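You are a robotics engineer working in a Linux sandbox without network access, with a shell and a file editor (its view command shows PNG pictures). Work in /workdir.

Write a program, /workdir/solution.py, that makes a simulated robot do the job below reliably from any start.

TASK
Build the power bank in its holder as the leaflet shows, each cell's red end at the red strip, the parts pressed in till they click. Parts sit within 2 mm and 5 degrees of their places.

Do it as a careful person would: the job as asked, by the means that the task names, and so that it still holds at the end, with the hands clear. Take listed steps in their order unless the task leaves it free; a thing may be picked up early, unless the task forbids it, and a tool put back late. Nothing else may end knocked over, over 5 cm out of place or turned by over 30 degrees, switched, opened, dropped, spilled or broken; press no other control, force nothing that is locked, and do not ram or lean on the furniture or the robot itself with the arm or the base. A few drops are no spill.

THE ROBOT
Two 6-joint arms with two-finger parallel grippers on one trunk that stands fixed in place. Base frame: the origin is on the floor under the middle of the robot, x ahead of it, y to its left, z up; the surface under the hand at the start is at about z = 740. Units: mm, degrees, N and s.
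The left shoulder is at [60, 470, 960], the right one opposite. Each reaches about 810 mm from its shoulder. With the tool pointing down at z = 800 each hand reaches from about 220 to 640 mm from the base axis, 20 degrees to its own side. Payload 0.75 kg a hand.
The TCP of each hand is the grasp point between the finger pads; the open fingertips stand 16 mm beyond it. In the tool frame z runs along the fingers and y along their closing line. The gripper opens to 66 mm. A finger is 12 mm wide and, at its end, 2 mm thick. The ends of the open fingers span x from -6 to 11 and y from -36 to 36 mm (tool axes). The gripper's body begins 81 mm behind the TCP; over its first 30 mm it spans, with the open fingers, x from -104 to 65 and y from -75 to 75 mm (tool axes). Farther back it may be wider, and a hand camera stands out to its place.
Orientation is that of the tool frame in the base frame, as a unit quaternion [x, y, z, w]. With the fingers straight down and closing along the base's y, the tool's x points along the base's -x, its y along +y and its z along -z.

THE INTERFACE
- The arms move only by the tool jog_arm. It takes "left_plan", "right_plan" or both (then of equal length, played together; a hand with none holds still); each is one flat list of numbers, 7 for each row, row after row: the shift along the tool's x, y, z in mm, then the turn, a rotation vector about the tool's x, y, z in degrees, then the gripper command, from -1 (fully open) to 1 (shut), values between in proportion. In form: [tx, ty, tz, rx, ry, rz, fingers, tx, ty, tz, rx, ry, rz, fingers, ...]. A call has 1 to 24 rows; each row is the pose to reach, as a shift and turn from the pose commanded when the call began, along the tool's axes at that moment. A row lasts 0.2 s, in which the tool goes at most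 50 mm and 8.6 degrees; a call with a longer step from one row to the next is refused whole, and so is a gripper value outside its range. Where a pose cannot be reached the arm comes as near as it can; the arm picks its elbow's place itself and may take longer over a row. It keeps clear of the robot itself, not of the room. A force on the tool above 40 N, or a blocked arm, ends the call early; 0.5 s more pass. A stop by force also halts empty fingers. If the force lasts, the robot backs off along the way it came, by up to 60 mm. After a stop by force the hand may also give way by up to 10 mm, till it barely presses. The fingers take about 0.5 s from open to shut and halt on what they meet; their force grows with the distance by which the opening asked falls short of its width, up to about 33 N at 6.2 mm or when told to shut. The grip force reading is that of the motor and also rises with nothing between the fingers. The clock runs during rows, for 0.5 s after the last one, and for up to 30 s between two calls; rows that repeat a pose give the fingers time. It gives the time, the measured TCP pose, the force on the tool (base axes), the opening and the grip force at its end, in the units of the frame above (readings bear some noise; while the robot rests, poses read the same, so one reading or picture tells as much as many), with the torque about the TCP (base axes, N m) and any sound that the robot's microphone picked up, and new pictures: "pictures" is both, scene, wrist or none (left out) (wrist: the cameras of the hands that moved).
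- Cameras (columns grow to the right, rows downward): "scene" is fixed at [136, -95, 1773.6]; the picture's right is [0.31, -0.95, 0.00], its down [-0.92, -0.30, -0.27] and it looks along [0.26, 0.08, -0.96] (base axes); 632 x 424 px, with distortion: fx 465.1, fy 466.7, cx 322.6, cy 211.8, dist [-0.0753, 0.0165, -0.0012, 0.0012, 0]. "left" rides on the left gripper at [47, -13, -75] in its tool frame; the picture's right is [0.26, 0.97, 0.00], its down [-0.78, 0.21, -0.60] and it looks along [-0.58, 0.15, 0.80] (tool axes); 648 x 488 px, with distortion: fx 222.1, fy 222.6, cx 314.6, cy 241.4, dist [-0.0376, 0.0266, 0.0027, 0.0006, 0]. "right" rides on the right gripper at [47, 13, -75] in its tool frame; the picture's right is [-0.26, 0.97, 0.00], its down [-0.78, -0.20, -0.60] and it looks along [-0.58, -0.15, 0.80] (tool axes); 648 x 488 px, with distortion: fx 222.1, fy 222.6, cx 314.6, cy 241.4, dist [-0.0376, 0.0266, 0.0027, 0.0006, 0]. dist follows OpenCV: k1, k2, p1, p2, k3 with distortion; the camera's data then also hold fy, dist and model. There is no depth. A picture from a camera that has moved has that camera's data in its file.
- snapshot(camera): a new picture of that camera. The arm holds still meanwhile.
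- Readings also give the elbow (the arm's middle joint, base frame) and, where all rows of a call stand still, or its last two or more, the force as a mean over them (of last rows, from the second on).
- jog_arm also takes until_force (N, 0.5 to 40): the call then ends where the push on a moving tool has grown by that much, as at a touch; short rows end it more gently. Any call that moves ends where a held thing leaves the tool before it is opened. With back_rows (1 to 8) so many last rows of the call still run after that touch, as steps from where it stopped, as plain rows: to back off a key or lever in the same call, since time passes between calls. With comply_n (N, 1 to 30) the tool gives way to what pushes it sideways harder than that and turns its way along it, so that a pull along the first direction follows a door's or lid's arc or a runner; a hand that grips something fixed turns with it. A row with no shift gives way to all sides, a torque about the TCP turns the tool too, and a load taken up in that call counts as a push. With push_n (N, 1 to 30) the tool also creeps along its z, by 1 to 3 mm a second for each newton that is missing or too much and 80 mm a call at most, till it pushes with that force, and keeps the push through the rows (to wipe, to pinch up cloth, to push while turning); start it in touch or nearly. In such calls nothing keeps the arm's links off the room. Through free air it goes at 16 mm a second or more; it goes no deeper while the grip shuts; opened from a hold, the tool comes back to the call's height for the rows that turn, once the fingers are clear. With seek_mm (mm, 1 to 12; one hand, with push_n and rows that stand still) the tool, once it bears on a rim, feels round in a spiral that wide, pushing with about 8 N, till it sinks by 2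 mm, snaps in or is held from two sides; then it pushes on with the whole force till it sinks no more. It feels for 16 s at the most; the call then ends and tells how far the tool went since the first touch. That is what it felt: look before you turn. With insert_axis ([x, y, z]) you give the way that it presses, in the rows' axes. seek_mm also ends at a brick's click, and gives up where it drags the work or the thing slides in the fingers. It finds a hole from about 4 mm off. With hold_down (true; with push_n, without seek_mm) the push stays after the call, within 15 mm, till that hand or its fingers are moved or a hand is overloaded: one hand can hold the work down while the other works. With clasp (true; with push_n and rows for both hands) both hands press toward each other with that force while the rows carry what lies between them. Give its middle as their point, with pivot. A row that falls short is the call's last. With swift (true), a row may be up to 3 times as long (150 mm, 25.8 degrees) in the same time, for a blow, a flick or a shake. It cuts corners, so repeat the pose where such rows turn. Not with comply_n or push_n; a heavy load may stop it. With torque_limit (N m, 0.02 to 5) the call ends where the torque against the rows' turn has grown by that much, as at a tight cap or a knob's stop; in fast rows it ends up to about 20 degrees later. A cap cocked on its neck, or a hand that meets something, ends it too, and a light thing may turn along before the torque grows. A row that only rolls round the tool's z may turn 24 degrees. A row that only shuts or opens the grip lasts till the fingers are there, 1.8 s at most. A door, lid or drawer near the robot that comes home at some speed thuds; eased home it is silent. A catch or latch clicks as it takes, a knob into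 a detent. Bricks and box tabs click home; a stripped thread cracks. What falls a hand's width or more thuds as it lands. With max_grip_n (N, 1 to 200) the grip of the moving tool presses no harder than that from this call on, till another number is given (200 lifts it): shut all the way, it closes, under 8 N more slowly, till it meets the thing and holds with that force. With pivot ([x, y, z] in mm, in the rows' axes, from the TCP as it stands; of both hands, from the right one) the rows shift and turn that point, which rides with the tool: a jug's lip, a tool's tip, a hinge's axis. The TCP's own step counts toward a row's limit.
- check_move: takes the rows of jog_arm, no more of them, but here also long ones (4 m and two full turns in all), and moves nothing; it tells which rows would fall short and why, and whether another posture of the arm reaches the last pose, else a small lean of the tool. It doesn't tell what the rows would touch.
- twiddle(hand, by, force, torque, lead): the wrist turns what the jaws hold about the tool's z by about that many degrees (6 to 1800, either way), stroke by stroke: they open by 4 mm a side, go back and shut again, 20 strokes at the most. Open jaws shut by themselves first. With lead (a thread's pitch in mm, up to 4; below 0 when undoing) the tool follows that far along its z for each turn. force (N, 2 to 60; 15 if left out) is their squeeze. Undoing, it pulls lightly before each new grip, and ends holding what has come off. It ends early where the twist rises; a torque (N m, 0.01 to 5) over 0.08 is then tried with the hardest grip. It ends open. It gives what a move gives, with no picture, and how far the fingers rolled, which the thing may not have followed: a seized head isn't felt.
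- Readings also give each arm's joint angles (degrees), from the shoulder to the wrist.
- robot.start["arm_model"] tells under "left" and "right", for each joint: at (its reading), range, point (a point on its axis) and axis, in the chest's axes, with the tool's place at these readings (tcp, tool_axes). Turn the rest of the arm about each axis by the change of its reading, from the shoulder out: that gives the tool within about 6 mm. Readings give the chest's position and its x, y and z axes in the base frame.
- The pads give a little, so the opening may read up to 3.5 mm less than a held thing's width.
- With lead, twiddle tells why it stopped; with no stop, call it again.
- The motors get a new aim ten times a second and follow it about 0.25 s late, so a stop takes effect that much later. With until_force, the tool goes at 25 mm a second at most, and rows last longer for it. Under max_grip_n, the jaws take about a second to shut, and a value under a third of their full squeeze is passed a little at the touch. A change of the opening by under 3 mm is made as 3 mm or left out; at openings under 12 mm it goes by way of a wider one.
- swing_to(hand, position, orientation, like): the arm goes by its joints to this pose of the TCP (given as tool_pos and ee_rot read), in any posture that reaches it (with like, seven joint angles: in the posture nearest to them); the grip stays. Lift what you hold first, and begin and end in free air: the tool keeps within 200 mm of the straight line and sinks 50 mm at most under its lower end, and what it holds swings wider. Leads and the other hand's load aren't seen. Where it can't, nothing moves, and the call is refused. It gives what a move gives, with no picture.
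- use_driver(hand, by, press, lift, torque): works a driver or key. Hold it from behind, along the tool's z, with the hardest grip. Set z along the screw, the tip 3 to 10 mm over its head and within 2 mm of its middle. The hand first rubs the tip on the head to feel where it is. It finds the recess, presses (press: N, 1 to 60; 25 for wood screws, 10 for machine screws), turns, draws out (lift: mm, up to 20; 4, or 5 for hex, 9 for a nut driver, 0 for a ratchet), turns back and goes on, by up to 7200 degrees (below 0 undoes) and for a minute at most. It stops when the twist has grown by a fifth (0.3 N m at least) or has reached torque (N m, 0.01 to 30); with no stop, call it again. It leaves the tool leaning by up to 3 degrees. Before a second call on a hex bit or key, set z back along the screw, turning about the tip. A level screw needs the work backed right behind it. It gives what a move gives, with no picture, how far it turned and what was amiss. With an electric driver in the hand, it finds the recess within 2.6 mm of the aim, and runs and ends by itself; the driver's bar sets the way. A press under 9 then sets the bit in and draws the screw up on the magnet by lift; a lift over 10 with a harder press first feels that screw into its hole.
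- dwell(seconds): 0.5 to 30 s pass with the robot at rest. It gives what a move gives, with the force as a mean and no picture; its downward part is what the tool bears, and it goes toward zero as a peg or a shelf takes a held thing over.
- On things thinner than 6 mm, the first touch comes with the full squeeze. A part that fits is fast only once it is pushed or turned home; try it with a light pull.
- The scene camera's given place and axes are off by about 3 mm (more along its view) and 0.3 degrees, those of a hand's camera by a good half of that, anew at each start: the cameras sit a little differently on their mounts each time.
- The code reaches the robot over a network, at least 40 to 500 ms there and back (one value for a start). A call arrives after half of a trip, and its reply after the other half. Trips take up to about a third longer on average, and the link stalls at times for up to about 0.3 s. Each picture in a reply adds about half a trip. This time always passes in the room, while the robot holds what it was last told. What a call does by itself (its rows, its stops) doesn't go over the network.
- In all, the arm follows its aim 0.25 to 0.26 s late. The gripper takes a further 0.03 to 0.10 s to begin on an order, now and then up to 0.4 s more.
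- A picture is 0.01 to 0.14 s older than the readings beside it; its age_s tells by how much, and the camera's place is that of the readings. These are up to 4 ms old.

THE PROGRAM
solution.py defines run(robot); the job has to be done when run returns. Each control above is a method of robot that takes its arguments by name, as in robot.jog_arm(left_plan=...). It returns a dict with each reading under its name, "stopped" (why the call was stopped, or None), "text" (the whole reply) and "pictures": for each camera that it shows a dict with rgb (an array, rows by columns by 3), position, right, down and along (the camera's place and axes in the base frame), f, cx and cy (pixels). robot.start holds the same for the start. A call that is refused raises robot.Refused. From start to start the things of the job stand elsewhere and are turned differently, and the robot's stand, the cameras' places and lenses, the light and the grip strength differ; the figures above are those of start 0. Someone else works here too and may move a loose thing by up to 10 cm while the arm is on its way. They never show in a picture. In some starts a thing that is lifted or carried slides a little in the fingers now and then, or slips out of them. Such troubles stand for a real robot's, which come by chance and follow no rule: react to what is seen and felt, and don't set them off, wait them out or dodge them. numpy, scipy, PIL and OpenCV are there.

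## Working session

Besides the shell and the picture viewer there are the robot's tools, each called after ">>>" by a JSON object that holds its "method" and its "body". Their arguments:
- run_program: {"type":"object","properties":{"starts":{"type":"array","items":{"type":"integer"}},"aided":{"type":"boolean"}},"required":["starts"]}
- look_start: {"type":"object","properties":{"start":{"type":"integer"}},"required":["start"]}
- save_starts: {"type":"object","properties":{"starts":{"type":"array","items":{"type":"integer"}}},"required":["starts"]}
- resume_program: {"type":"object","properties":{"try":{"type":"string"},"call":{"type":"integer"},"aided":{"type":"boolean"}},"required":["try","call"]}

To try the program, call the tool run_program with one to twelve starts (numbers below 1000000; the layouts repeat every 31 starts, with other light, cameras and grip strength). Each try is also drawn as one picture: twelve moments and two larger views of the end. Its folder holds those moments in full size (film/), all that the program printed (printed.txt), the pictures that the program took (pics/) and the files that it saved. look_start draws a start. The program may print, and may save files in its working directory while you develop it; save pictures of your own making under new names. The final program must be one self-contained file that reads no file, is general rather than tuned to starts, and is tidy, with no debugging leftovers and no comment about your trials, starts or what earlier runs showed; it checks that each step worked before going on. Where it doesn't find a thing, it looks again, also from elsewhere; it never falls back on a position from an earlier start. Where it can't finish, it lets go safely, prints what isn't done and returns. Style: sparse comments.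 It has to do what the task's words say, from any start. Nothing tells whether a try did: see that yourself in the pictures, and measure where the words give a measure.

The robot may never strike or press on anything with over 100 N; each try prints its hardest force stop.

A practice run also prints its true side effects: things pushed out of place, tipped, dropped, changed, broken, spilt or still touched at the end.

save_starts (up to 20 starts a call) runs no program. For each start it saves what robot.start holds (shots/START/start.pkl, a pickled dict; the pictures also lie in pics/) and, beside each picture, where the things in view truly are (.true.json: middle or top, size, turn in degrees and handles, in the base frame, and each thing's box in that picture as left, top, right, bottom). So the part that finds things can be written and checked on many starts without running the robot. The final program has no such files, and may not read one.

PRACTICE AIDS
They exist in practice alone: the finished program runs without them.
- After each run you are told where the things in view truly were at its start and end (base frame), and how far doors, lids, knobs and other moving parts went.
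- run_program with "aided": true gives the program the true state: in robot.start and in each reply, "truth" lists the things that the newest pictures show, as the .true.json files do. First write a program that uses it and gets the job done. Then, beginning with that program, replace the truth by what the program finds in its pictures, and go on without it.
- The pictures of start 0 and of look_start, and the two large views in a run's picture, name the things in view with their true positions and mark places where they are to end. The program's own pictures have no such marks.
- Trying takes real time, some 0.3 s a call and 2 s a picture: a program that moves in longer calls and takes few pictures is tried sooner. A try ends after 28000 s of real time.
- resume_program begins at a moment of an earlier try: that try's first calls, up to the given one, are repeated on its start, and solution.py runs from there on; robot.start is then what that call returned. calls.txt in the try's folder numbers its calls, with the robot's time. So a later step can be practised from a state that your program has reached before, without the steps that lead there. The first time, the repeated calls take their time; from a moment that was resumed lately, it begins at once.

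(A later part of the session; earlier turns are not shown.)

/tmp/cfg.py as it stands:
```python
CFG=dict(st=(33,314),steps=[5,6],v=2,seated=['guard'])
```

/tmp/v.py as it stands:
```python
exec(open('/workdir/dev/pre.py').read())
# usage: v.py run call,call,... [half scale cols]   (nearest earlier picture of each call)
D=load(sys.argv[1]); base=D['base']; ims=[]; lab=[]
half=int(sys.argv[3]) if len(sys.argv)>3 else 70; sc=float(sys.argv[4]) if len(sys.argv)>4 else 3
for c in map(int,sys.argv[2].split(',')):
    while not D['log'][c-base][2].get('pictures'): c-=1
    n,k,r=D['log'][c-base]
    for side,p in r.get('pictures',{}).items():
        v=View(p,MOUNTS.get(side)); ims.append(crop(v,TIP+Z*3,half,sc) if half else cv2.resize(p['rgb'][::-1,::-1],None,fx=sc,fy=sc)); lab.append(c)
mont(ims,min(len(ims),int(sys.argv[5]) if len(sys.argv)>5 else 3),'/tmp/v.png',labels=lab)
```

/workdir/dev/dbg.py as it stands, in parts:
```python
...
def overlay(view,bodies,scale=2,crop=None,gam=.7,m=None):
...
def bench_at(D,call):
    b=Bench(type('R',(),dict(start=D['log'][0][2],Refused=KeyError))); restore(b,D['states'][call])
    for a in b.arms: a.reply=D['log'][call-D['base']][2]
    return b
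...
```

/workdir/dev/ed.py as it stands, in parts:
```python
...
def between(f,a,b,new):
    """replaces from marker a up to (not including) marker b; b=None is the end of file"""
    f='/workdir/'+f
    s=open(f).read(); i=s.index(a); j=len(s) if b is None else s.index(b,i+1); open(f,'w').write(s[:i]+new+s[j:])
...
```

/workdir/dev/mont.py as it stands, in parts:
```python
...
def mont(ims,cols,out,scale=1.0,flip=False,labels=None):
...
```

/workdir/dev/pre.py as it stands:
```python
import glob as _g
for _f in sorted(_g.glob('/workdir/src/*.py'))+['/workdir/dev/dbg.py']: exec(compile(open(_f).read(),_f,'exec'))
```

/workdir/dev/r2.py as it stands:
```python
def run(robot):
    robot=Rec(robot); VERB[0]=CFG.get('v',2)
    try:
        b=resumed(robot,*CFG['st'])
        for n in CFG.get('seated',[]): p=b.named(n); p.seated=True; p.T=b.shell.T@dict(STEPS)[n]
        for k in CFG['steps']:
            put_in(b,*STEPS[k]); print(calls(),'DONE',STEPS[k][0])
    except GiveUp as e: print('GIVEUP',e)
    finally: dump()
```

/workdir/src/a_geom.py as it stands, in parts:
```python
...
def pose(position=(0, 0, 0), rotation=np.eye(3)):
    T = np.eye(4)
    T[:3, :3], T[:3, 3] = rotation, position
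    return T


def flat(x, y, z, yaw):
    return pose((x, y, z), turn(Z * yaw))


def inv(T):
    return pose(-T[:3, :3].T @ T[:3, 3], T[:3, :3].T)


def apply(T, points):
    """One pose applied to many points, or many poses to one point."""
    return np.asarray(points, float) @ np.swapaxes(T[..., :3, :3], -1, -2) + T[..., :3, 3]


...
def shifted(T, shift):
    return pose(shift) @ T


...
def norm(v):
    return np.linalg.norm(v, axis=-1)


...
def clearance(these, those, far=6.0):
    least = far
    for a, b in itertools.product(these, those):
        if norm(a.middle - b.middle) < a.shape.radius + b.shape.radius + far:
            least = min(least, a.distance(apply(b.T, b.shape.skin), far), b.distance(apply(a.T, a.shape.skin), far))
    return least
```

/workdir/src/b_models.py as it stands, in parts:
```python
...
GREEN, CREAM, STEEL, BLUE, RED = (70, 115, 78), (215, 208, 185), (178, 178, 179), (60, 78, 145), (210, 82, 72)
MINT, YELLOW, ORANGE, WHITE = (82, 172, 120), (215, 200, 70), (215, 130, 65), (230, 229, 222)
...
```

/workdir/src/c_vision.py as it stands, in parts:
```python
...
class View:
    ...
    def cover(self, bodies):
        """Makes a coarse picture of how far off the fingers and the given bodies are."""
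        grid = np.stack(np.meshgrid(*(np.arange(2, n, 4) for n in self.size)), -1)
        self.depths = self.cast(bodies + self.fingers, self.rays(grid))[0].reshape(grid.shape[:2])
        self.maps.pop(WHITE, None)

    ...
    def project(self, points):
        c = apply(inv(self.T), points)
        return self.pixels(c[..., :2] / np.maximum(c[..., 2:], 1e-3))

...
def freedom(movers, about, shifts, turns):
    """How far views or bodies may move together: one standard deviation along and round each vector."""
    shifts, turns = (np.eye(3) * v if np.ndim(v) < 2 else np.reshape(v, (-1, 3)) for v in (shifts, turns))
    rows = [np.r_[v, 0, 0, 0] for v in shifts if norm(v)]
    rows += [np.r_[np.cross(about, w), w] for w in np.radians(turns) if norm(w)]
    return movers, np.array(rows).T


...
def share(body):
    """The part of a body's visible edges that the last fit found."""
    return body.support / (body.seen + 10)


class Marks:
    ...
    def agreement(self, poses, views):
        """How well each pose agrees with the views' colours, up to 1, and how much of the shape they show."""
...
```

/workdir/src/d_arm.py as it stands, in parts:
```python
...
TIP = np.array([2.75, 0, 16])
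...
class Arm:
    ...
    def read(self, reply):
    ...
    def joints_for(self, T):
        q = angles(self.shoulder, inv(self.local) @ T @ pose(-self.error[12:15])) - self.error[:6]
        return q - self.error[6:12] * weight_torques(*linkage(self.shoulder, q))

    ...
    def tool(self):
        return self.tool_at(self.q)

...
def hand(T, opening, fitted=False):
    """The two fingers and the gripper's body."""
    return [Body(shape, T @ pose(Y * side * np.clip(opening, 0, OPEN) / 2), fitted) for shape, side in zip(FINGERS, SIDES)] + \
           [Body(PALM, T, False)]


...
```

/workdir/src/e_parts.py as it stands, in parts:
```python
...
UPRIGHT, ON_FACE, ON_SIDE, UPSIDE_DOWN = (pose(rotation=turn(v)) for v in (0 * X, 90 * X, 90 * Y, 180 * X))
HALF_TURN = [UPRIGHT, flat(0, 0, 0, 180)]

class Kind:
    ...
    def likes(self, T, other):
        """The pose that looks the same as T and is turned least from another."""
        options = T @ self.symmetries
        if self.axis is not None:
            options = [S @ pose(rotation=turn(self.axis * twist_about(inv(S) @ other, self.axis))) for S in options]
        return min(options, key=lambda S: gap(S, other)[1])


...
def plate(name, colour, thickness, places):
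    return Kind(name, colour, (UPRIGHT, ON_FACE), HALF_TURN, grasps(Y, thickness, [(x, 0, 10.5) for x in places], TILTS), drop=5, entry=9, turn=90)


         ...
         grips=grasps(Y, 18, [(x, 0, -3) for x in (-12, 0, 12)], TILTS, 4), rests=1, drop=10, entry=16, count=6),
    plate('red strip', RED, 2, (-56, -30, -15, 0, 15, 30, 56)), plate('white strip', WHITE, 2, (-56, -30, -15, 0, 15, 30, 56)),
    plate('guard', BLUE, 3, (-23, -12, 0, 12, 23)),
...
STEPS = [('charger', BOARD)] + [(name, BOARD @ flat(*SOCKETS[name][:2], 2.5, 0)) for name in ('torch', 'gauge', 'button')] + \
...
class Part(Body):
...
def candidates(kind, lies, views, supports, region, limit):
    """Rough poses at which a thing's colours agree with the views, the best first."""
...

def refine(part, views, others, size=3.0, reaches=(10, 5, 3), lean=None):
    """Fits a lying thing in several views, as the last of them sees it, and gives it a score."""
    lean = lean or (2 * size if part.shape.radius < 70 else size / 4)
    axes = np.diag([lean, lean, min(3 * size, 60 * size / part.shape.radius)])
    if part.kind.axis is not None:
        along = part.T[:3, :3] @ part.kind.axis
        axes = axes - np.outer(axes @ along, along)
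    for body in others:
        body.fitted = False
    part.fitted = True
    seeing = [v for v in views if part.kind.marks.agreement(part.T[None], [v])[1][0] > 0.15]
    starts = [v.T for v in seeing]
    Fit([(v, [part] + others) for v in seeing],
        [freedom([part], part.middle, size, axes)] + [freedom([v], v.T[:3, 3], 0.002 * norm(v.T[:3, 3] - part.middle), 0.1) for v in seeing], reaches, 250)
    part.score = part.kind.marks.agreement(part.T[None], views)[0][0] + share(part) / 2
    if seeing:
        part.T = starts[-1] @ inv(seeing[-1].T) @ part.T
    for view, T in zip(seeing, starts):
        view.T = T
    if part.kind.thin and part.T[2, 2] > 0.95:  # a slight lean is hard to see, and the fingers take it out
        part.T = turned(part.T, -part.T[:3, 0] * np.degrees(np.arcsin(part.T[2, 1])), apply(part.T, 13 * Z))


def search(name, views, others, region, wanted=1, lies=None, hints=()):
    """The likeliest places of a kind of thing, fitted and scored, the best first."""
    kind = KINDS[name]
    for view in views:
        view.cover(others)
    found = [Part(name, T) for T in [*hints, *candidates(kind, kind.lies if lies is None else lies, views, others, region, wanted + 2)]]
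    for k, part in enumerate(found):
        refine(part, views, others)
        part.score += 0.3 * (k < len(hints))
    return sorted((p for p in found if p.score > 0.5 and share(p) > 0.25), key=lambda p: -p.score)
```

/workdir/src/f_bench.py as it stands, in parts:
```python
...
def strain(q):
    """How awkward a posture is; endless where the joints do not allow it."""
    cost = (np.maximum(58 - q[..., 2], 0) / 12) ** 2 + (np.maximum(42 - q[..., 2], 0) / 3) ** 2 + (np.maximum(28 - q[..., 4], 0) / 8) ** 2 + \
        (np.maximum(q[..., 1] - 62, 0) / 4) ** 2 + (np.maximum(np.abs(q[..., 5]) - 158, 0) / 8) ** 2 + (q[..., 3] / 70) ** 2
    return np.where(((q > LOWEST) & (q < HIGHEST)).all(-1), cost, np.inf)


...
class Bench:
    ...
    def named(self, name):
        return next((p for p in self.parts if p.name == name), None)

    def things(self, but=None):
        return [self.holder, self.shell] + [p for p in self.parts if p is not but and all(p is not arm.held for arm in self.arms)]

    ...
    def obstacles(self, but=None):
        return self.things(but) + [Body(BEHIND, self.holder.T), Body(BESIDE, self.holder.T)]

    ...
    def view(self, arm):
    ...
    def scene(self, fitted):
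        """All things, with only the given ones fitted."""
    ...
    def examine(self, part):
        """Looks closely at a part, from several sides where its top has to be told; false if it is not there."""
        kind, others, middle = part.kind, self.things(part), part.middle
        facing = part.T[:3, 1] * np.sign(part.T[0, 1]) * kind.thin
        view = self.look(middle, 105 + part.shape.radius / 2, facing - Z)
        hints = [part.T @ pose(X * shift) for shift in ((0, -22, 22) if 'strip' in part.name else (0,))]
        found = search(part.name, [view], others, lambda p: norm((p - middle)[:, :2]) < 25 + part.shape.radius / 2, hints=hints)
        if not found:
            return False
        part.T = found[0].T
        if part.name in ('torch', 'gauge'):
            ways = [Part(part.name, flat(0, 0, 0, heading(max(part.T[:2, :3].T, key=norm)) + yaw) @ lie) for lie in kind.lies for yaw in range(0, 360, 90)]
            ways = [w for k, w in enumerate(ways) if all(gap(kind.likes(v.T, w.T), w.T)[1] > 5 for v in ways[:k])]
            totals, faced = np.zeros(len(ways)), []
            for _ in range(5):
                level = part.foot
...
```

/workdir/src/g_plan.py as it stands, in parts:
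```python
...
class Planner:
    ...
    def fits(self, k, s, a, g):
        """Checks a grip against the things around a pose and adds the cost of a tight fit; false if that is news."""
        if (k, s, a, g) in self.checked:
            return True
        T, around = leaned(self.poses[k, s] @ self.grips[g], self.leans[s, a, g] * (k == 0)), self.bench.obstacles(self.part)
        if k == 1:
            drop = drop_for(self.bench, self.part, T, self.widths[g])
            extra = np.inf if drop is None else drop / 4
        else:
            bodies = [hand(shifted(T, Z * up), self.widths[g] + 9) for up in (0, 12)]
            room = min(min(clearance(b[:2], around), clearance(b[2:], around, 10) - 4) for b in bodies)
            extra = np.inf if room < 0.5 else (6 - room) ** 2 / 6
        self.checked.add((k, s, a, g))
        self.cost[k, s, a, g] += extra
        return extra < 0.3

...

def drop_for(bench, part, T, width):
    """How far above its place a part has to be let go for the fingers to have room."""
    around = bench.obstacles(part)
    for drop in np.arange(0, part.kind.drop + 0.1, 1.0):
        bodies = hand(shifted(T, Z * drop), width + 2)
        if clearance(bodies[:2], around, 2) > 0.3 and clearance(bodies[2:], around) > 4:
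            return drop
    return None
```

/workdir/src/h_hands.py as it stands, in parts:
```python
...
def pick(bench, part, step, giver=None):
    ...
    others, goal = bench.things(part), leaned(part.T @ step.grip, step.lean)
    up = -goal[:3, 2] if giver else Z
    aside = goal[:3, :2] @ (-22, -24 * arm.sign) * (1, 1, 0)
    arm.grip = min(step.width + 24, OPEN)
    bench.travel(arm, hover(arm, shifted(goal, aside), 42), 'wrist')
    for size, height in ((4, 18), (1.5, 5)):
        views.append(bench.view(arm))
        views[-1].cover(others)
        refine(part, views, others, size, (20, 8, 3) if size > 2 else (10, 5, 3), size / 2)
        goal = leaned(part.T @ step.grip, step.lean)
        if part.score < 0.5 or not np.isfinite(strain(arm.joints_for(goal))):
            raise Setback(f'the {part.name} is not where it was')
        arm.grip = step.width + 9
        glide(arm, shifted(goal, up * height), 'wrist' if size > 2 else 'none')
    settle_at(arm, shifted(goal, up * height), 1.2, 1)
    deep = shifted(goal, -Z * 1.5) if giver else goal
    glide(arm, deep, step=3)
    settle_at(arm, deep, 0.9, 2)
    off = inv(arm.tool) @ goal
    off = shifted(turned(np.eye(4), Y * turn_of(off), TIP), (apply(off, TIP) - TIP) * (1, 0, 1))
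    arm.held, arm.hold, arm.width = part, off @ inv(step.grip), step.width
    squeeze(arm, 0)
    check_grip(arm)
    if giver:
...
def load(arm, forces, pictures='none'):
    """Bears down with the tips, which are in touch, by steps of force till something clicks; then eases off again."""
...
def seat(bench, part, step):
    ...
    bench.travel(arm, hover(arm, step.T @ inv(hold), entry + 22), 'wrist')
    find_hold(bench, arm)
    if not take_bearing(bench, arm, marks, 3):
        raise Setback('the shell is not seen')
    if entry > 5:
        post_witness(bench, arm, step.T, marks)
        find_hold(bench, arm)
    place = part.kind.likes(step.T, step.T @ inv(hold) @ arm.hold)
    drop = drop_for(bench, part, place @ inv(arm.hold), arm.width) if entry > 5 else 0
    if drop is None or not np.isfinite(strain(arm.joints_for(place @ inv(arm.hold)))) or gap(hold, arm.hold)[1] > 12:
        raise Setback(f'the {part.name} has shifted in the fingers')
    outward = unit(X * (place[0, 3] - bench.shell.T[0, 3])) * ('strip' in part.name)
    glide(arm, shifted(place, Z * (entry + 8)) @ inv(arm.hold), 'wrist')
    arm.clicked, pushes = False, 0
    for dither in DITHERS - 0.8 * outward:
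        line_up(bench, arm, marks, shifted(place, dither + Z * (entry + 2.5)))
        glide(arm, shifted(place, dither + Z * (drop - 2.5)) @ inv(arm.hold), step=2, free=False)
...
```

>>> {"method": "resume_program", "body": {"try": "033_start7", "call": 314, "aided": true}}

```text
start 7: the program ran to its end; ended at 934 s after 102 calls; force stops 0; side effects: none; picture: runs/038_start7/film.png
truly, at the start (base frame, mm): red contact strip middle [639.0, 203.0, 754.0], turned -91.0 degrees; white contact strip middle [593.0, 204.0, 754.0], turned -91.0 degrees; protection board middle [524.0, -246.0, 754.0], turned -108.0 degrees; round cell middle [322.0, 182.0, 749.0], turned -146.0 degrees; round cell middle [416.0, 207.0, 755.0], turned 89.0 degrees; round cell middle [416.0, 124.0, 755.0], turned 104.0 degrees; round cell middle [515.0, 259.0, 755.0], turned -91.0 degrees; round cell middle [514.0, 205.0, 755.0], turned -91.0 degrees; round cell middle [530.0, 100.0, 752.0], turned 130.0 degrees; charger board middle [473.0, -317.0, 759.0], turned -111.0 degrees; charge gauge middle [505.0, -202.0, 751.0], turned 168.0 degrees; power button middle [387.0, -320.0, 750.0], turned -144.0 degrees; torch module middle [332.0, 20.0, 745.0], turned -50.0 degrees; upper shell middle [420.0, -23.0, 767.0], turned -81.0 degrees; parts board middle [445.0, -258.0, 747.0], turned -108.0 degrees; lower shell middle [535.0, -35.0, 762.0], turned -90.0 degrees
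truly, at the end (base frame, mm): red contact strip middle [568.0, -14.0, 767.0], turned -90.0 degrees; white contact strip middle [593.0, 204.0, 754.0], turned -91.0 degrees; protection board middle [534.0, -84.0, 767.0], turned 0.0 degrees; round cell middle [322.0, 182.0, 749.0], turned -146.0 degrees; round cell middle [416.0, 207.0, 755.0], turned 89.0 degrees; round cell middle [416.0, 124.0, 755.0], turned 104.0 degrees; round cell middle [515.0, 259.0, 755.0], turned -91.0 degrees; round cell middle [514.0, 205.0, 755.0], turned -91.0 degrees; round cell middle [530.0, 100.0, 752.0], turned 130.0 degrees; charger board middle [535.0, -106.0, 762.0], turned -90.0 degrees; charge gauge middle [535.0, -99.0, 769.0], turned -91.0 degrees; torch module middle [561.0, -110.0, 767.0], turned 90.0 degrees; upper shell middle [420.0, -23.0, 767.0], turned -81.0 degrees; parts board middle [521.0, 205.0, 746.0], turned -91.0 degrees; stop peg middle [542.0, 345.0, 760.0], turned -90.0 degrees; stop peg middle [542.0, 395.0, 760.0], turned -90.0 degrees
  ] h-180 true [362  71 860] t0 y180
349  refit [-0.3  0.   1. ] [-0.  0.  0.] sc 0.81 sh 0.66 [368.4  68.2 859.5] z[0.03 0.   1.  ] h-180 true [362  71 860] t0 y180
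359  hold d [-0.  -0.2  0. ] [-0.8 -0.  -0.3] sh 0.64 op 0.7 true [361  71 866] t0 y180
359  picked
359 PLAN red strip pass:l/8@-14 seat:r/40@56
362  refit [0.4 0.9 1.8] [1. 0. 0.] sc 0.73 sh 0.78 [432.   70.4 859.8] z[ 0.   -0.01  1.  ] h-90 true [425  72 859] t2 y-90
363  refit [-0.1  0.2  1.1] [ 0.  0. -0.] sc 0.83 sh 0.74 [431.9  70.6 860.8] z[-0.   -0.01  1.  ] h-90 true [425  72 859] t2 y-90
370  hold d [-0.   0.4  0. ] [0.5 0.  0.4] sh 0.72 op 0.7 true [428  75 865] t2 y-91
370  picked
370 PLAN red strip seat:r/40@57
371  hold d [-0.  0.  0.] [ 0.8 -0.   0.6] sh 0.64 op 0.7 true [569 -13 795] t1 y-90
371  bearing True [-1.   0.6 -0.5] sh 0.87 rel [-1.2  1.2 30.7] [-0.2  1.2  0. ] sh 0.62 true [569 -13 795] t1 y-90
373  bearing True [-0.7 -0.4  0.5] sh 0.83 
374  hold d [-1.5 -0.2  1.3] [-0.3  0.5 -0.2] sh 0.76 op 0.7 true [570 -14 796] t1 y-90
376  bearing True [0.  0.1 0.2] sh 0.84 rel [ 1.2  0.1 15.8] [ 0.1 -0.8 -0.4] sh 0.78 true [571 -14 783] t1 y-90
381  bearing True [-0.2 -0.3  0.1] sh 0.85 rel [ 0.2  0.9 12.7] [ 0.1 -0.6  0.3] sh 0.81 true [570 -14 780] t1 y-90
387  load False 1 [ 0.1 -0.1 -0.1] [-10.7, -6.0, 10.8] 
389  bearing True [ 0.5 -0.1  0.2] sh 0.82 rel [1.3 1.7 4.5] [ 4.  -2.9 -0.2] sh 0.89 true [570 -13 771] t4 y-90
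389  touch [1.3 1.7 4.5] ends [1.4 1.5 9. ] [ 1.2  1.8 -0. ] true [570 -13 771] t4 y-90
391  bearing True [ 0.5  0.  -0.1] sh 0.85 rel [ 0.8  1.6 17.1] [ 4.1  0.1 -0.4] sh 0.81 true [570 -13 784] t4 y-90
394  bearing True [-0.2 -0.2 -0. ] sh 0.84 rel [-1.4 -0.2 11.3] [-0.   0.1 -0.3] sh 0.75 true [567 -14 778] t0 y-90
401  load False 1 [0.  0.1 0.1] [-7.3, -4.1, 10.5] 
403  bearing True [-0.7 -0.3 -0.1] sh 0.81 rel [1.2 0.4 1.1] [ 1.  -2.7  0. ] sh 0.93 true [570 -14 768] t1 y-90
403  touch [1.2 0.4 1.1] ends [1.1 0.4 2.2] [1.2 0.4 0. ] true [570 -14 768] t1 y-90
408  load False 4 [-1.3 -0.6 -1.1] [-9.1, -4.4, 31.7] 
410  bearing True [0.5 0.4 0.3] sh 0.82 rel [ 0.6  0.  -0. ] [ 0.  -3.5  0.1] sh 0.91 true [569 -14 767] t0 y-90
410  touch [ 0.6 -0.2  0.3] ends [ 0.4 -0.2  0.3] [ 0.8 -0.2  0.3] true [569 -14 767] t0 y-90
414 DONE red strip
416  look [ 0.78 -0.02 -0.63] 136
416 EXAMINE white strip True [626.1 216.9 748.3] z[-1.   -0.01 -0.02] h-89 true [593 204 754] t0 y-91
416 PLAN white strip None
GIVEUP there is no way to take the white strip to its place
```

```bash
cd /workdir; head -22 runs/038_start7/printed.txt | cut -c1-150; python /tmp/v.py 38 416,403,316,373 0 0.95 2
```

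```text
316  look [ 0.67 -0.02 -0.75] 139
316 EXAMINE red strip True [645.3 201.6 755.5] z[-0. -0.  1.] h-90 true [639 203 754] t0 y-91
316 PLAN red strip pick:l/24@-56L5 pass:l/24@-56 seat:r/40@56
318  refit [1.  0.8 1.2] [-0.  0. -0.] sc 0.81 sh 0.77 [646.3 202.4 756.8] z[0. 0. 1.] h-91 true [639 203 754] t0 y-91
319  refit [-0.2  0.3  0.2] [ 0. -0. -0.] sc 0.88 sh 0.80 [646.1 202.7 757. ] z[-0. -0.  1.] h-91 true [639 203 754] t0 y-91
325  hold d [ 0.  -0.1 -0. ] [-0.4  0.  -0.2] sh 0.70 op 0.7 true [638 203 784] t4 y-91
325  picked
325 PLAN red strip pass:l/24@-56 seat:r/40@56
328  refit [-2.5  1.1 -1.4] [ 0. -0. -0.] sc 0.88 sh 0.81 [426.3  69.9 854.3] z[-0.   -0.01  1.  ] h-91 true [420  70 857] t0 y-91
329  refit [ 0.2 -0.1  0.6] [-0.  0.  0.] sc 0.86 sh 0.72 [426.5  69.8 855. ] z[-0. -0.  1.] h-90 true [420  70 857] t0 y-91
336  hold d [ 0.  -0.3 -0. ] [ 0.2  0.1 -0.5] sh 0.73 op 0.7 true [420  73 862] t1 y-90
336  picked
336 PLAN red strip seat:r/40@56
337  hold d [ 0.  -0.1 -0. ] [0.5 0.  0.5] sh 0.72 op 0.7 true [571 -15 801] t1 y-90
337  bearing True [-1.3  0.5 -0.5] sh 0.85 rel [ 0.7  0.3 31.6] [ 0.2  0.4 -0. ] sh 0.69 true [571 -15 801] t1 y-90
339  bearing True [-0.4  0.5 -0.2] sh 0.87 
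340  hold d [ 1.   0.3 -2.9] [-0.1 -1.  -0.2] sh 0.80 op 0.7 true [572 -16 801] t1 y-90
340 SETBACK in seat the red strip has shifted in the fingers
344 PLAN red strip pass:r/41@55 pass:l/8@-15 seat:r/40@56
348  refit [ 0.  -1.6 -0.5] [-0.  1.  1.] sc 0.79 sh 0.75 [368.8  68.2 858.4] z[0.02 0.   1.  ] h-180 true [362  71 860] t0 y180
349  refit [-0.3  0.   1. ] [-0.  0.  0.] sc 0.81 sh 0.66 [368.4  68.2 859.5] z[0.03 0.   1.  ] h-180 true [362  71 860] t0 y180
359  hold d [-0.  -0.2  0. ] [-0.8 -0.  -0.3] sh 0.64 op 0.7 true [361  71 866] t0 y180
```

View /tmp/v.png

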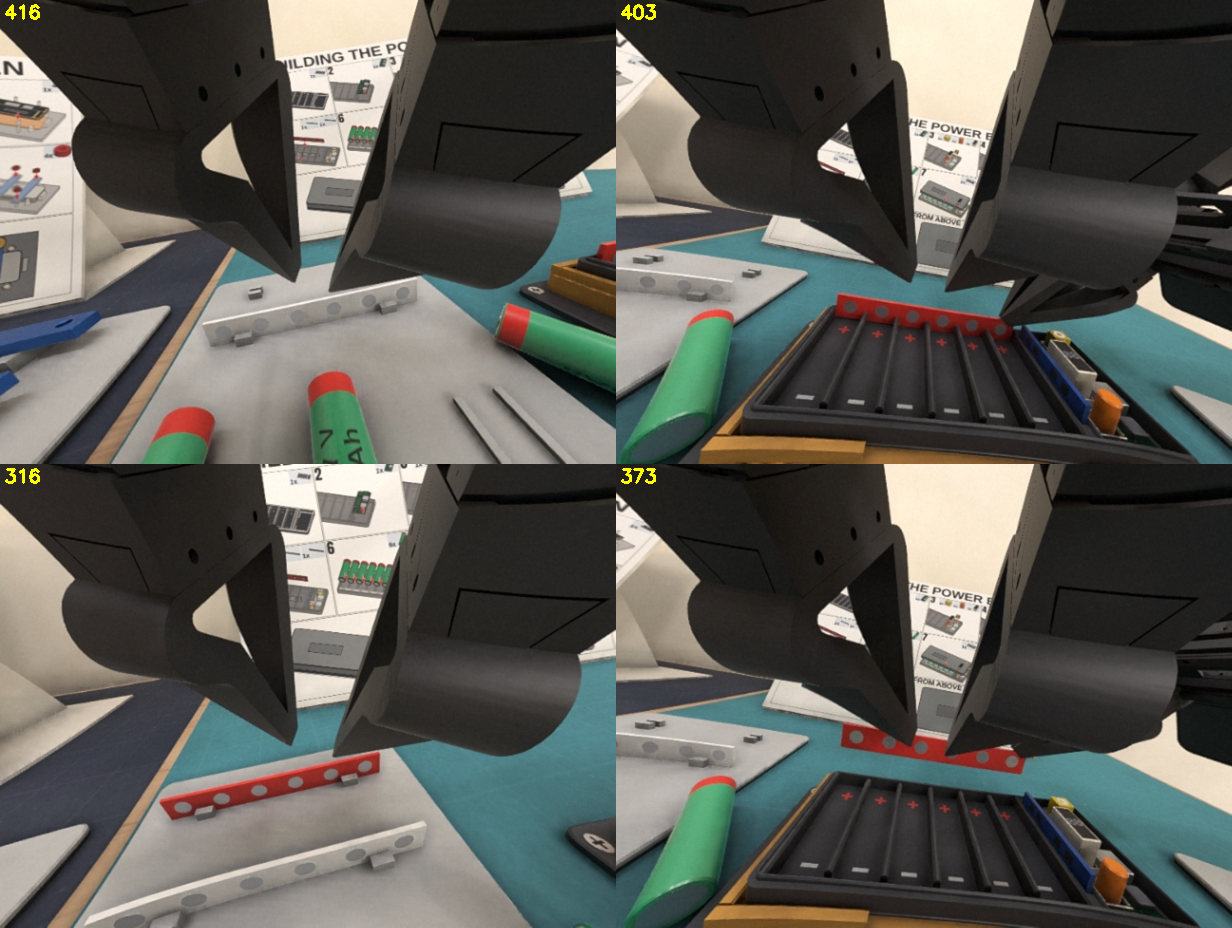

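```bash
cd /workdir; python - <<'EOF'
exec(open('/workdir/dev/pre.py').read())
D=load(38)
b=bench_at(D,340); A=b.arms[1]; p=A.held; place=p.kind.likes(b.shell.T@STEPS[5][1],A.tool@A.hold); T=place@inv(A.hold)
print(strain(A.joints_for(T)),A.joints_for(T),apply(inv(A.hold),TIP))
for d in range(0,8):
    h=hand(shifted(T,Z*d),4); print(d,[(getattr(o,'name','?'),round(clearance(h[:2],[o],2),1),round(clearance(h[2:],[o]),1)) for o in b.obstacles(p) if clearance(h,[o])<6])
b=bench_at(D,415); w=b.named('white strip'); print(w.T, b.named('long tray').T)
b=bench_at(D,416); A=b.arms[0]; v=b.view(A); w=b.named('white strip'); others=b.things(w); v.cover(others)
for T in (w.T, flat(598,204,746,-91), b.named('long tray').T@flat(72,0,6,90)):
    q=Part('white strip',T); refine(q,[v],others); print(q.middle,q.T[:3,2],q.score,share(q),q.kind.marks.agreement(q.T[None],[v]))
EOF
```

```text
1.2211870366046917 [26.63 63.53 48.15 44.3  57.63 94.32] [55.11  0.09  9.8 ]
0 [('?', 2, 6.0), ('?', np.float64(-0.6), 6.0), ('guard', np.float64(-2.2), 6.0), ('torch', 2, 6.0), ('gauge', 2, 6.0)]
1 [('?', 2, 6.0), ('?', np.float64(-0.3), 6.0), ('guard', np.float64(-1.9), 6.0), ('torch', 2, 6.0), ('gauge', 2, 6.0)]
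2 [('?', np.float64(-0.3), 6.0), ('guard', np.float64(-1.5), 6.0), ('torch', 2, 6.0), ('gauge', 2, 6.0)]
3 [('?', np.float64(-0.0), 6.0), ('guard', np.float64(-0.8), 6.0), ('gauge', 2, 6.0)]
4 [('?', np.float64(1.0), 6.0), ('guard', np.float64(-0.9), 6.0), ('gauge', 2, 6.0)]
5 [('?', np.float64(2.0), 6.0), ('guard', np.float64(-0.2), 6.0), ('gauge', 2, 6.0)]
6 [('?', 2, 6.0), ('guard', np.float64(0.7), 6.0)]
7 [('?', 2, 6.0), ('guard', np.float64(1.1), 6.0)]
[[  0.01  -0.99  -0.14 600.93]
 [  1.     0.01   0.01 200.78]
 [ -0.01  -0.14   0.99 744.92]
 [  0.     0.     0.     1.  ]] [[  1.     0.01  -0.   525.58]
 [ -0.01   1.    -0.02 201.62]
 [ -0.     0.02   1.   740.09]
 [  0.     0.     0.     1.  ]]
[624.03 217.22 749.87] [-1.    0.03 -0.02] 0.6977707352736151 0.4054819117473156 (array([0.5]), array([1.13]))
[599.75 202.28 754.41] [-0. -0.  1.] 0.17394887586373559 0.9101255472413233 (array([-0.29]), array([1.53]))
[599.77 202.28 754.39] [-0. -0.  1.] 0.1930219017094052 0.9373441351130597 (array([-0.28]), array([1.55]))
```

```bash
cd /workdir; ./e <<'EOF'
sub(E,"    part.score = part.kind.marks.agreement(part.T[None], views)[0][0] + share(part) / 2\n",
"""    weights = (0.3, 0.8) if part.name == 'white strip' else (1, 0.5)  # in shade it has the colour of its tray
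    part.score = np.dot(weights, (part.kind.marks.agreement(part.T[None], views)[0][0], share(part)))
""")
sub(E,"plate('red strip', RED, 2, (-56, -30, -15, 0, 15, 30, 56)), plate('white strip', WHITE, 2, (-56, -30, -15, 0, 15, 30, 56)),",
      "plate('red strip', RED, 2, STRIP_GRIPS), plate('white strip', WHITE, 2, STRIP_GRIPS),")
sub(E,"HALF_TURN = [","STRIP_GRIPS = -56, -44, -30, -15, 0, 15, 30, 44, 56\nHALF_TURN = [")
sub(E,"TILTS), drop=5, entry=9","TILTS), drop=3, entry=9")
sub(G,"extra = np.inf if drop is None else drop / 4","extra = np.inf if drop is None else drop / (4 if self.part.name == 'cell' else 1)")
sub(G,"def drop_for(bench, part, T, width):","def drop_for(bench, part, T, width, more=0):")
sub(G,"part.kind.drop + 0.1, 1.0","part.kind.drop + more + 0.1, 1.0")
sub(H,"drop_for(bench, part, place @ inv(arm.hold), arm.width) if","drop_for(bench, part, place @ inv(arm.hold), arm.width, 3) if")
sub(H,"deep = shifted(goal, -Z * 1.5) if giver else goal","deep = shifted(goal, -Z) if giver else goal")
sub('dev/r2.py',"        for k in CFG['steps']:","        exec(CFG.get('pre',''))\n        for k in CFG['steps']:")
EOF
./mk r2 "st=(38,414),steps=[6,7,8],v=2"
```

```text
(no output)
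```

>>> {"method": "resume_program", "body": {"try": "038_start7", "call": 414, "aided": true}}

```text
start 7: the program ran to its end; ended at 982 s after 17 calls; force stops 0; side effects: none; picture: runs/039_start7/film.png
truly, at the start (base frame, mm): red contact strip middle [639.0, 203.0, 754.0], turned -91.0 degrees; white contact strip middle [593.0, 204.0, 754.0], turned -91.0 degrees; protection board middle [524.0, -246.0, 754.0], turned -108.0 degrees; round cell middle [322.0, 182.0, 749.0], turned -146.0 degrees; round cell middle [416.0, 207.0, 755.0], turned 89.0 degrees; round cell middle [416.0, 124.0, 755.0], turned 104.0 degrees; round cell middle [515.0, 259.0, 755.0], turned -91.0 degrees; round cell middle [514.0, 205.0, 755.0], turned -91.0 degrees; round cell middle [530.0, 100.0, 752.0], turned 130.0 degrees; charger board middle [473.0, -317.0, 759.0], turned -111.0 degrees; charge gauge middle [505.0, -202.0, 751.0], turned 168.0 degrees; power button middle [387.0, -320.0, 750.0], turned -144.0 degrees; torch module middle [332.0, 20.0, 745.0], turned -50.0 degrees; upper shell middle [420.0, -23.0, 767.0], turned -81.0 degrees; parts board middle [445.0, -258.0, 747.0], turned -108.0 degrees; lower shell middle [535.0, -35.0, 762.0], turned -90.0 degrees
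truly, at the end (base frame, mm): red contact strip middle [568.0, -14.0, 767.0], turned -90.0 degrees; white contact strip middle [593.0, 204.0, 754.0], turned -91.0 degrees; protection board middle [534.0, -84.0, 767.0], turned 0.0 degrees; round cell middle [322.0, 182.0, 749.0], turned -146.0 degrees; round cell middle [416.0, 207.0, 755.0], turned 89.0 degrees; round cell middle [416.0, 124.0, 755.0], turned 104.0 degrees; round cell middle [515.0, 259.0, 755.0], turned -91.0 degrees; round cell middle [514.0, 205.0, 755.0], turned -91.0 degrees; round cell middle [530.0, 100.0, 752.0], turned 130.0 degrees; charger board middle [535.0, -106.0, 762.0], turned -90.0 degrees; charge gauge middle [535.0, -99.0, 769.0], turned -91.0 degrees; torch module middle [561.0, -110.0, 767.0], turned 90.0 degrees; upper shell middle [420.0, -23.0, 767.0], turned -81.0 degrees; parts board middle [521.0, 205.0, 746.0], turned -91.0 degrees; stop peg middle [542.0, 345.0, 760.0], turned -90.0 degrees; rubber cushion middle [498.0, 345.0, 755.0], turned -90.0 degrees
416  look [ 0.78 -0.03 -0.63] 137
416 EXAMINE white strip True [599.7 203.1 754.5] z[-0. -0.  1.] h90 true [593 204 754] t0 y-91
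416 PLAN white strip pick:l/32@0 seat:l/32@0
418  refit [2.6 4.7 6.1] [ 0. -0. -0.] sc 0.50 sh 0.64 [602.3 207.8 760.6] z[-0.   -0.01  1.  ] h89 true [593 204 754] t0 y-91
418 SETBACK in pick the white strip is not where it was
423  look [ 0.67  0.06 -0.74] 138
423 EXAMINE white strip True [602.1 208.3 753.6] z[ 0.   -0.02  1.  ] h91 true [593 204 754] t0 y-91
423 PLAN white strip pick:l/31@0 seat:l/32@0
425  refit [-0.3  2.9  4.5] [ 0. -0. -2.] sc 0.43 sh 0.54 [601.8 211.2 758.1] z[-0.   -0.03  1.  ] h89 true [593 204 754] t0 y-91
425 SETBACK in pick the white strip is not where it was
430  look [ 0.68  0.05 -0.73] 136
430 EXAMINE white strip True [600.8 180.  753.9] z[ 0.   -0.02  1.  ] h91 true [593 204 754] t0 y-91
430 PLAN white strip pick:l/31@0 seat:l/32@0
431  refit [0.4 7.4 4.6] [ 0. -0. -2.] sc 0.46 sh 0.52 [601.1 187.4 758.5] z[-0.   -0.02  1.  ] h-91 true [593 204 754] t0 y-91
431 SETBACK in pick the white strip is not where it was
GIVEUP too many setbacks
```

```bash
cd /workdir; cut -c1-140 runs/039_start7/printed.txt | head -60
```

```text
416  look [ 0.78 -0.03 -0.63] 137
416 EXAMINE white strip True [599.7 203.1 754.5] z[-0. -0.  1.] h90 true [593 204 754] t0 y-91
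416 PLAN white strip pick:l/32@0 seat:l/32@0
418  refit [2.6 4.7 6.1] [ 0. -0. -0.] sc 0.50 sh 0.64 [602.3 207.8 760.6] z[-0.   -0.01  1.  ] h89 true [593 204 754] t0 y-91
418 SETBACK in pick the white strip is not where it was
423  look [ 0.67  0.06 -0.74] 138
423 EXAMINE white strip True [602.1 208.3 753.6] z[ 0.   -0.02  1.  ] h91 true [593 204 754] t0 y-91
423 PLAN white strip pick:l/31@0 seat:l/32@0
425  refit [-0.3  2.9  4.5] [ 0. -0. -2.] sc 0.43 sh 0.54 [601.8 211.2 758.1] z[-0.   -0.03  1.  ] h89 true [593 204 754] t0 y-91
425 SETBACK in pick the white strip is not where it was
430  look [ 0.68  0.05 -0.73] 136
430 EXAMINE white strip True [600.8 180.  753.9] z[ 0.   -0.02  1.  ] h91 true [593 204 754] t0 y-91
430 PLAN white strip pick:l/31@0 seat:l/32@0
431  refit [0.4 7.4 4.6] [ 0. -0. -2.] sc 0.46 sh 0.52 [601.1 187.4 758.5] z[-0.   -0.02  1.  ] h-91 true [593 204 754] t0 y-91
431 SETBACK in pick the white strip is not where it was
GIVEUP too many setbacks
```

```bash
cd /workdir; python - <<'EOF'
exec(open('/workdir/dev/pre.py').read())
D=load(39); ims=[]
for c in (416,417,423,424,430,431):
    b=bench_at(D,c); A=b.arms[0]; v=b.view(A); w=b.named('white strip'); w.T=flat(599.7,203.1,746,90)
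    bodies=b.scene([w]); P=v.project(w.middle)
    a=overlay(v,bodies+v.fingers,2,(w.middle,640,380))[::-1,::-1]; ims.append(a)
mont(ims,2,'/tmp/v.png',labels=(416,417,423,424,430,431))
EOF
```

```text
Traceback (most recent call last):
  File "<stdin>", line 4, in <module>
  File "/workdir/src/f_bench.py", line 111, in view
    arm.reply = dict(arm.reply, t=max(arm.reply['t'], other.reply['t']), pictures=self.robot.snapshot(camera=arm.side)['pictures'])
                                                                                  ^^^^^^^^^^^^^^^^^^^
AttributeError: type object 'R' has no attribute 'snapshot'
```

View /tmp/v.png

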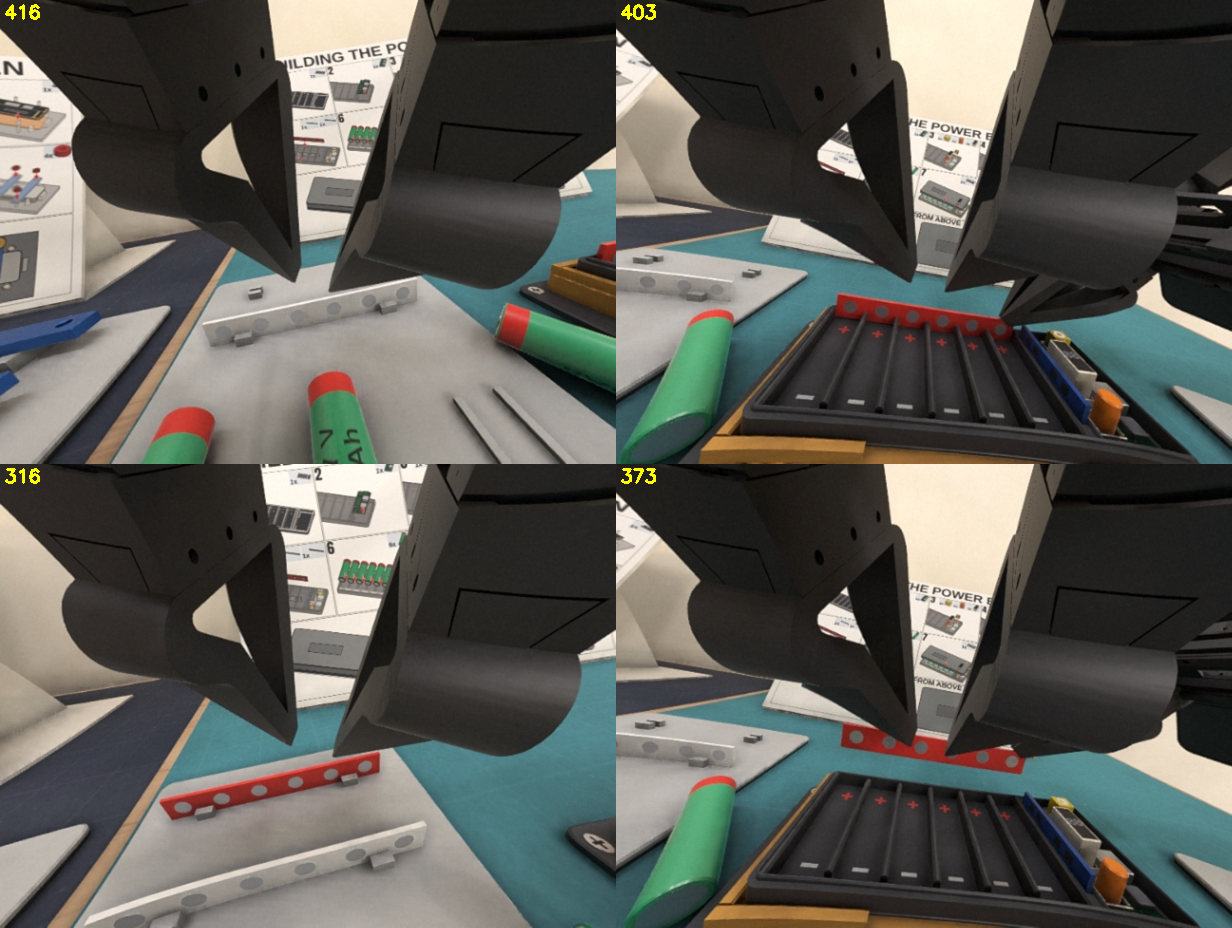

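```bash
cd /workdir; python - <<'EOF' && echo ok
exec(open('/workdir/dev/pre.py').read())
D=load(39); ims=[]
for c in (416,418,425,430):
    b=bench_at(D,c); A=b.arms[0]; v=b.view(A); w=b.named('white strip'); w.T=flat(599.7,203.1,746,90)
    bodies=b.scene([w]); P=v.project(w.middle)
    a=overlay(v,bodies+v.fingers,1.8,(w.middle,620,420))[::-1,::-1]; ims.append(a)
mont(ims,2,'/tmp/v.png',labels=(416,418,425,430))
EOF
```

```text
ok
```

View /tmp/v.png

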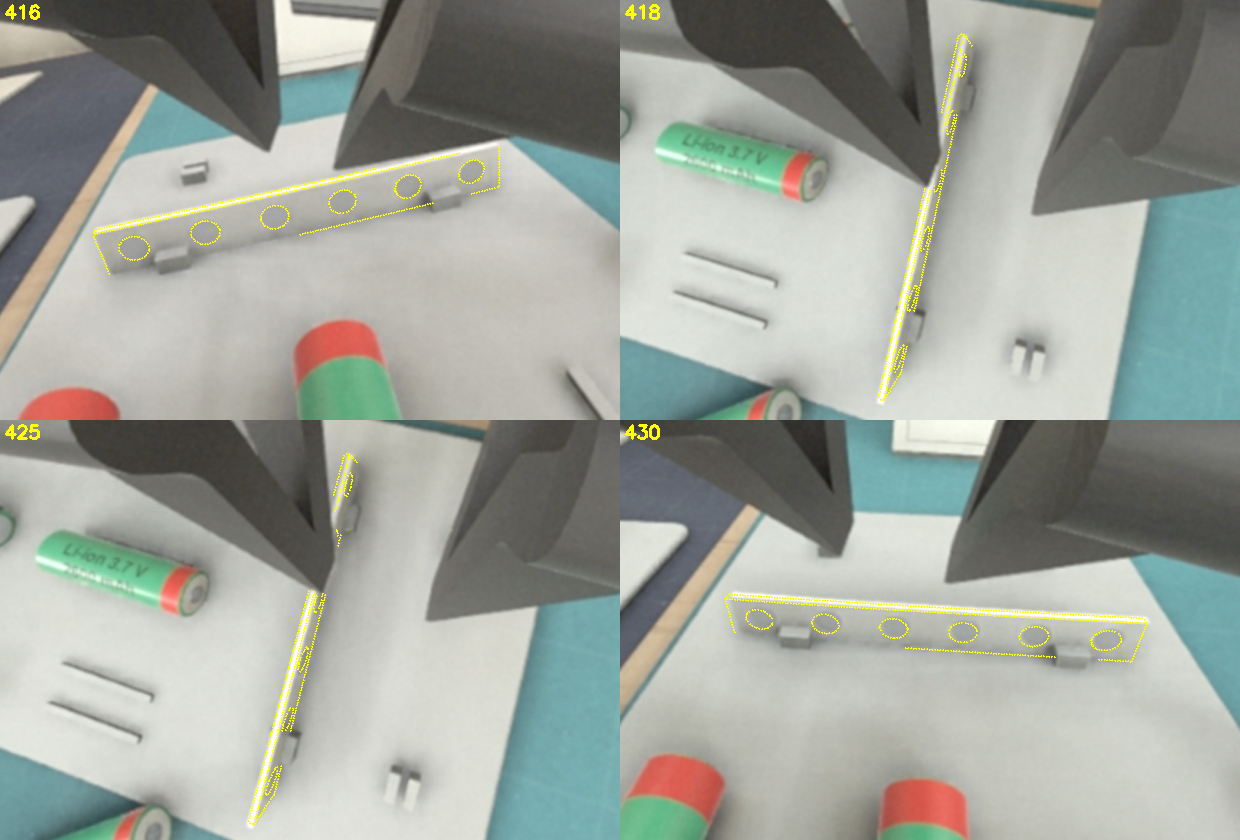

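```bash
cd /workdir; ./e <<'EOF'
between(E,"def refine(","    if part.kind.axis is not None:",'''def refine(part, views, others, size=3.0, reaches=(10, 5, 3), gripping=False):
    """Fits a lying thing in several views, as the last of them sees it, and gives it a score."""
    lean = size / 2 if gripping else 2 * size if part.shape.radius < 70 else size / 4
    shifts, axes = size, np.diag([lean, lean, min(3 * size, 60 * size / part.shape.radius)])
    if gripping and part.kind.thin:  # edge-on, little but its heading and its place across can be told
        shifts, axes = part.T[:3, :3].T * [[size / 8], [size], [size / 8]], part.T[:3, 2] * size / 2
''')
sub(E,"[freedom([part], part.middle, size, axes)]","[freedom([part], part.middle, shifts, axes)]")
sub(E,"part.T[:3, 2] * size / 2","part.T[None, :3, 2] * size / 2")
sub(H,"(20, 8, 3) if size > 2 else (10, 5, 3), size / 2)","(20, 8, 3) if size > 2 else (10, 5, 3), True)")
sub(H,"if part.score < 0.5 or not","if part.score < 0.4 or not")
sub(F,"""        hints = [part.T @ pose(X * shift) for shift in ((0, -22, 22) if 'strip' in part.name else (0,))]
        found = search(part.name, [view], others, lambda p: norm((p - middle)[:, :2]) < 25 + part.shape.radius / 2, hints=hints)
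""","""        found = search(part.name, [view], others, lambda p: norm((p - middle)[:, :2]) < 25 + part.shape.radius / 2, hints=[part.T])
        if found and 'strip' in part.name:  # its contacts look alike
            found = search(part.name, [view], others, None, hints=[found[0].T @ pose(X * shift) for shift in (0, -22, 22, -44, 44)])
""")
sub(E,"""    found = [Part(name, T) for T in [*hints, *candidates(kind, kind.lies if lies is None else lies, views, others, region, wanted + 2)]]
""","""    rough = candidates(kind, kind.lies if lies is None else lies, views, others, region, wanted + 2) if region else []
    found = [Part(name, T) for T in [*hints, *rough]]
""")
sub(E,"""        refine(part, views, others)
        part.score += 0.3 * (k < len(hints))
    return sorted((p for p in found if p.score > 0.5 and share(p) > 0.25), key=lambda p: -p.score)
""","""        refine(part, views, others)
        part.score += 0.2 * (k < len(hints))
    return sorted((p for p in found if p.score > 0.5 and share(p) > (0.55 if name == 'white strip' else 0.25)), key=lambda p: -p.score)
""")
EOF
./mk r2 "st=(38,414),steps=[6,7,8],v=2"
```

```text
(no output)
```

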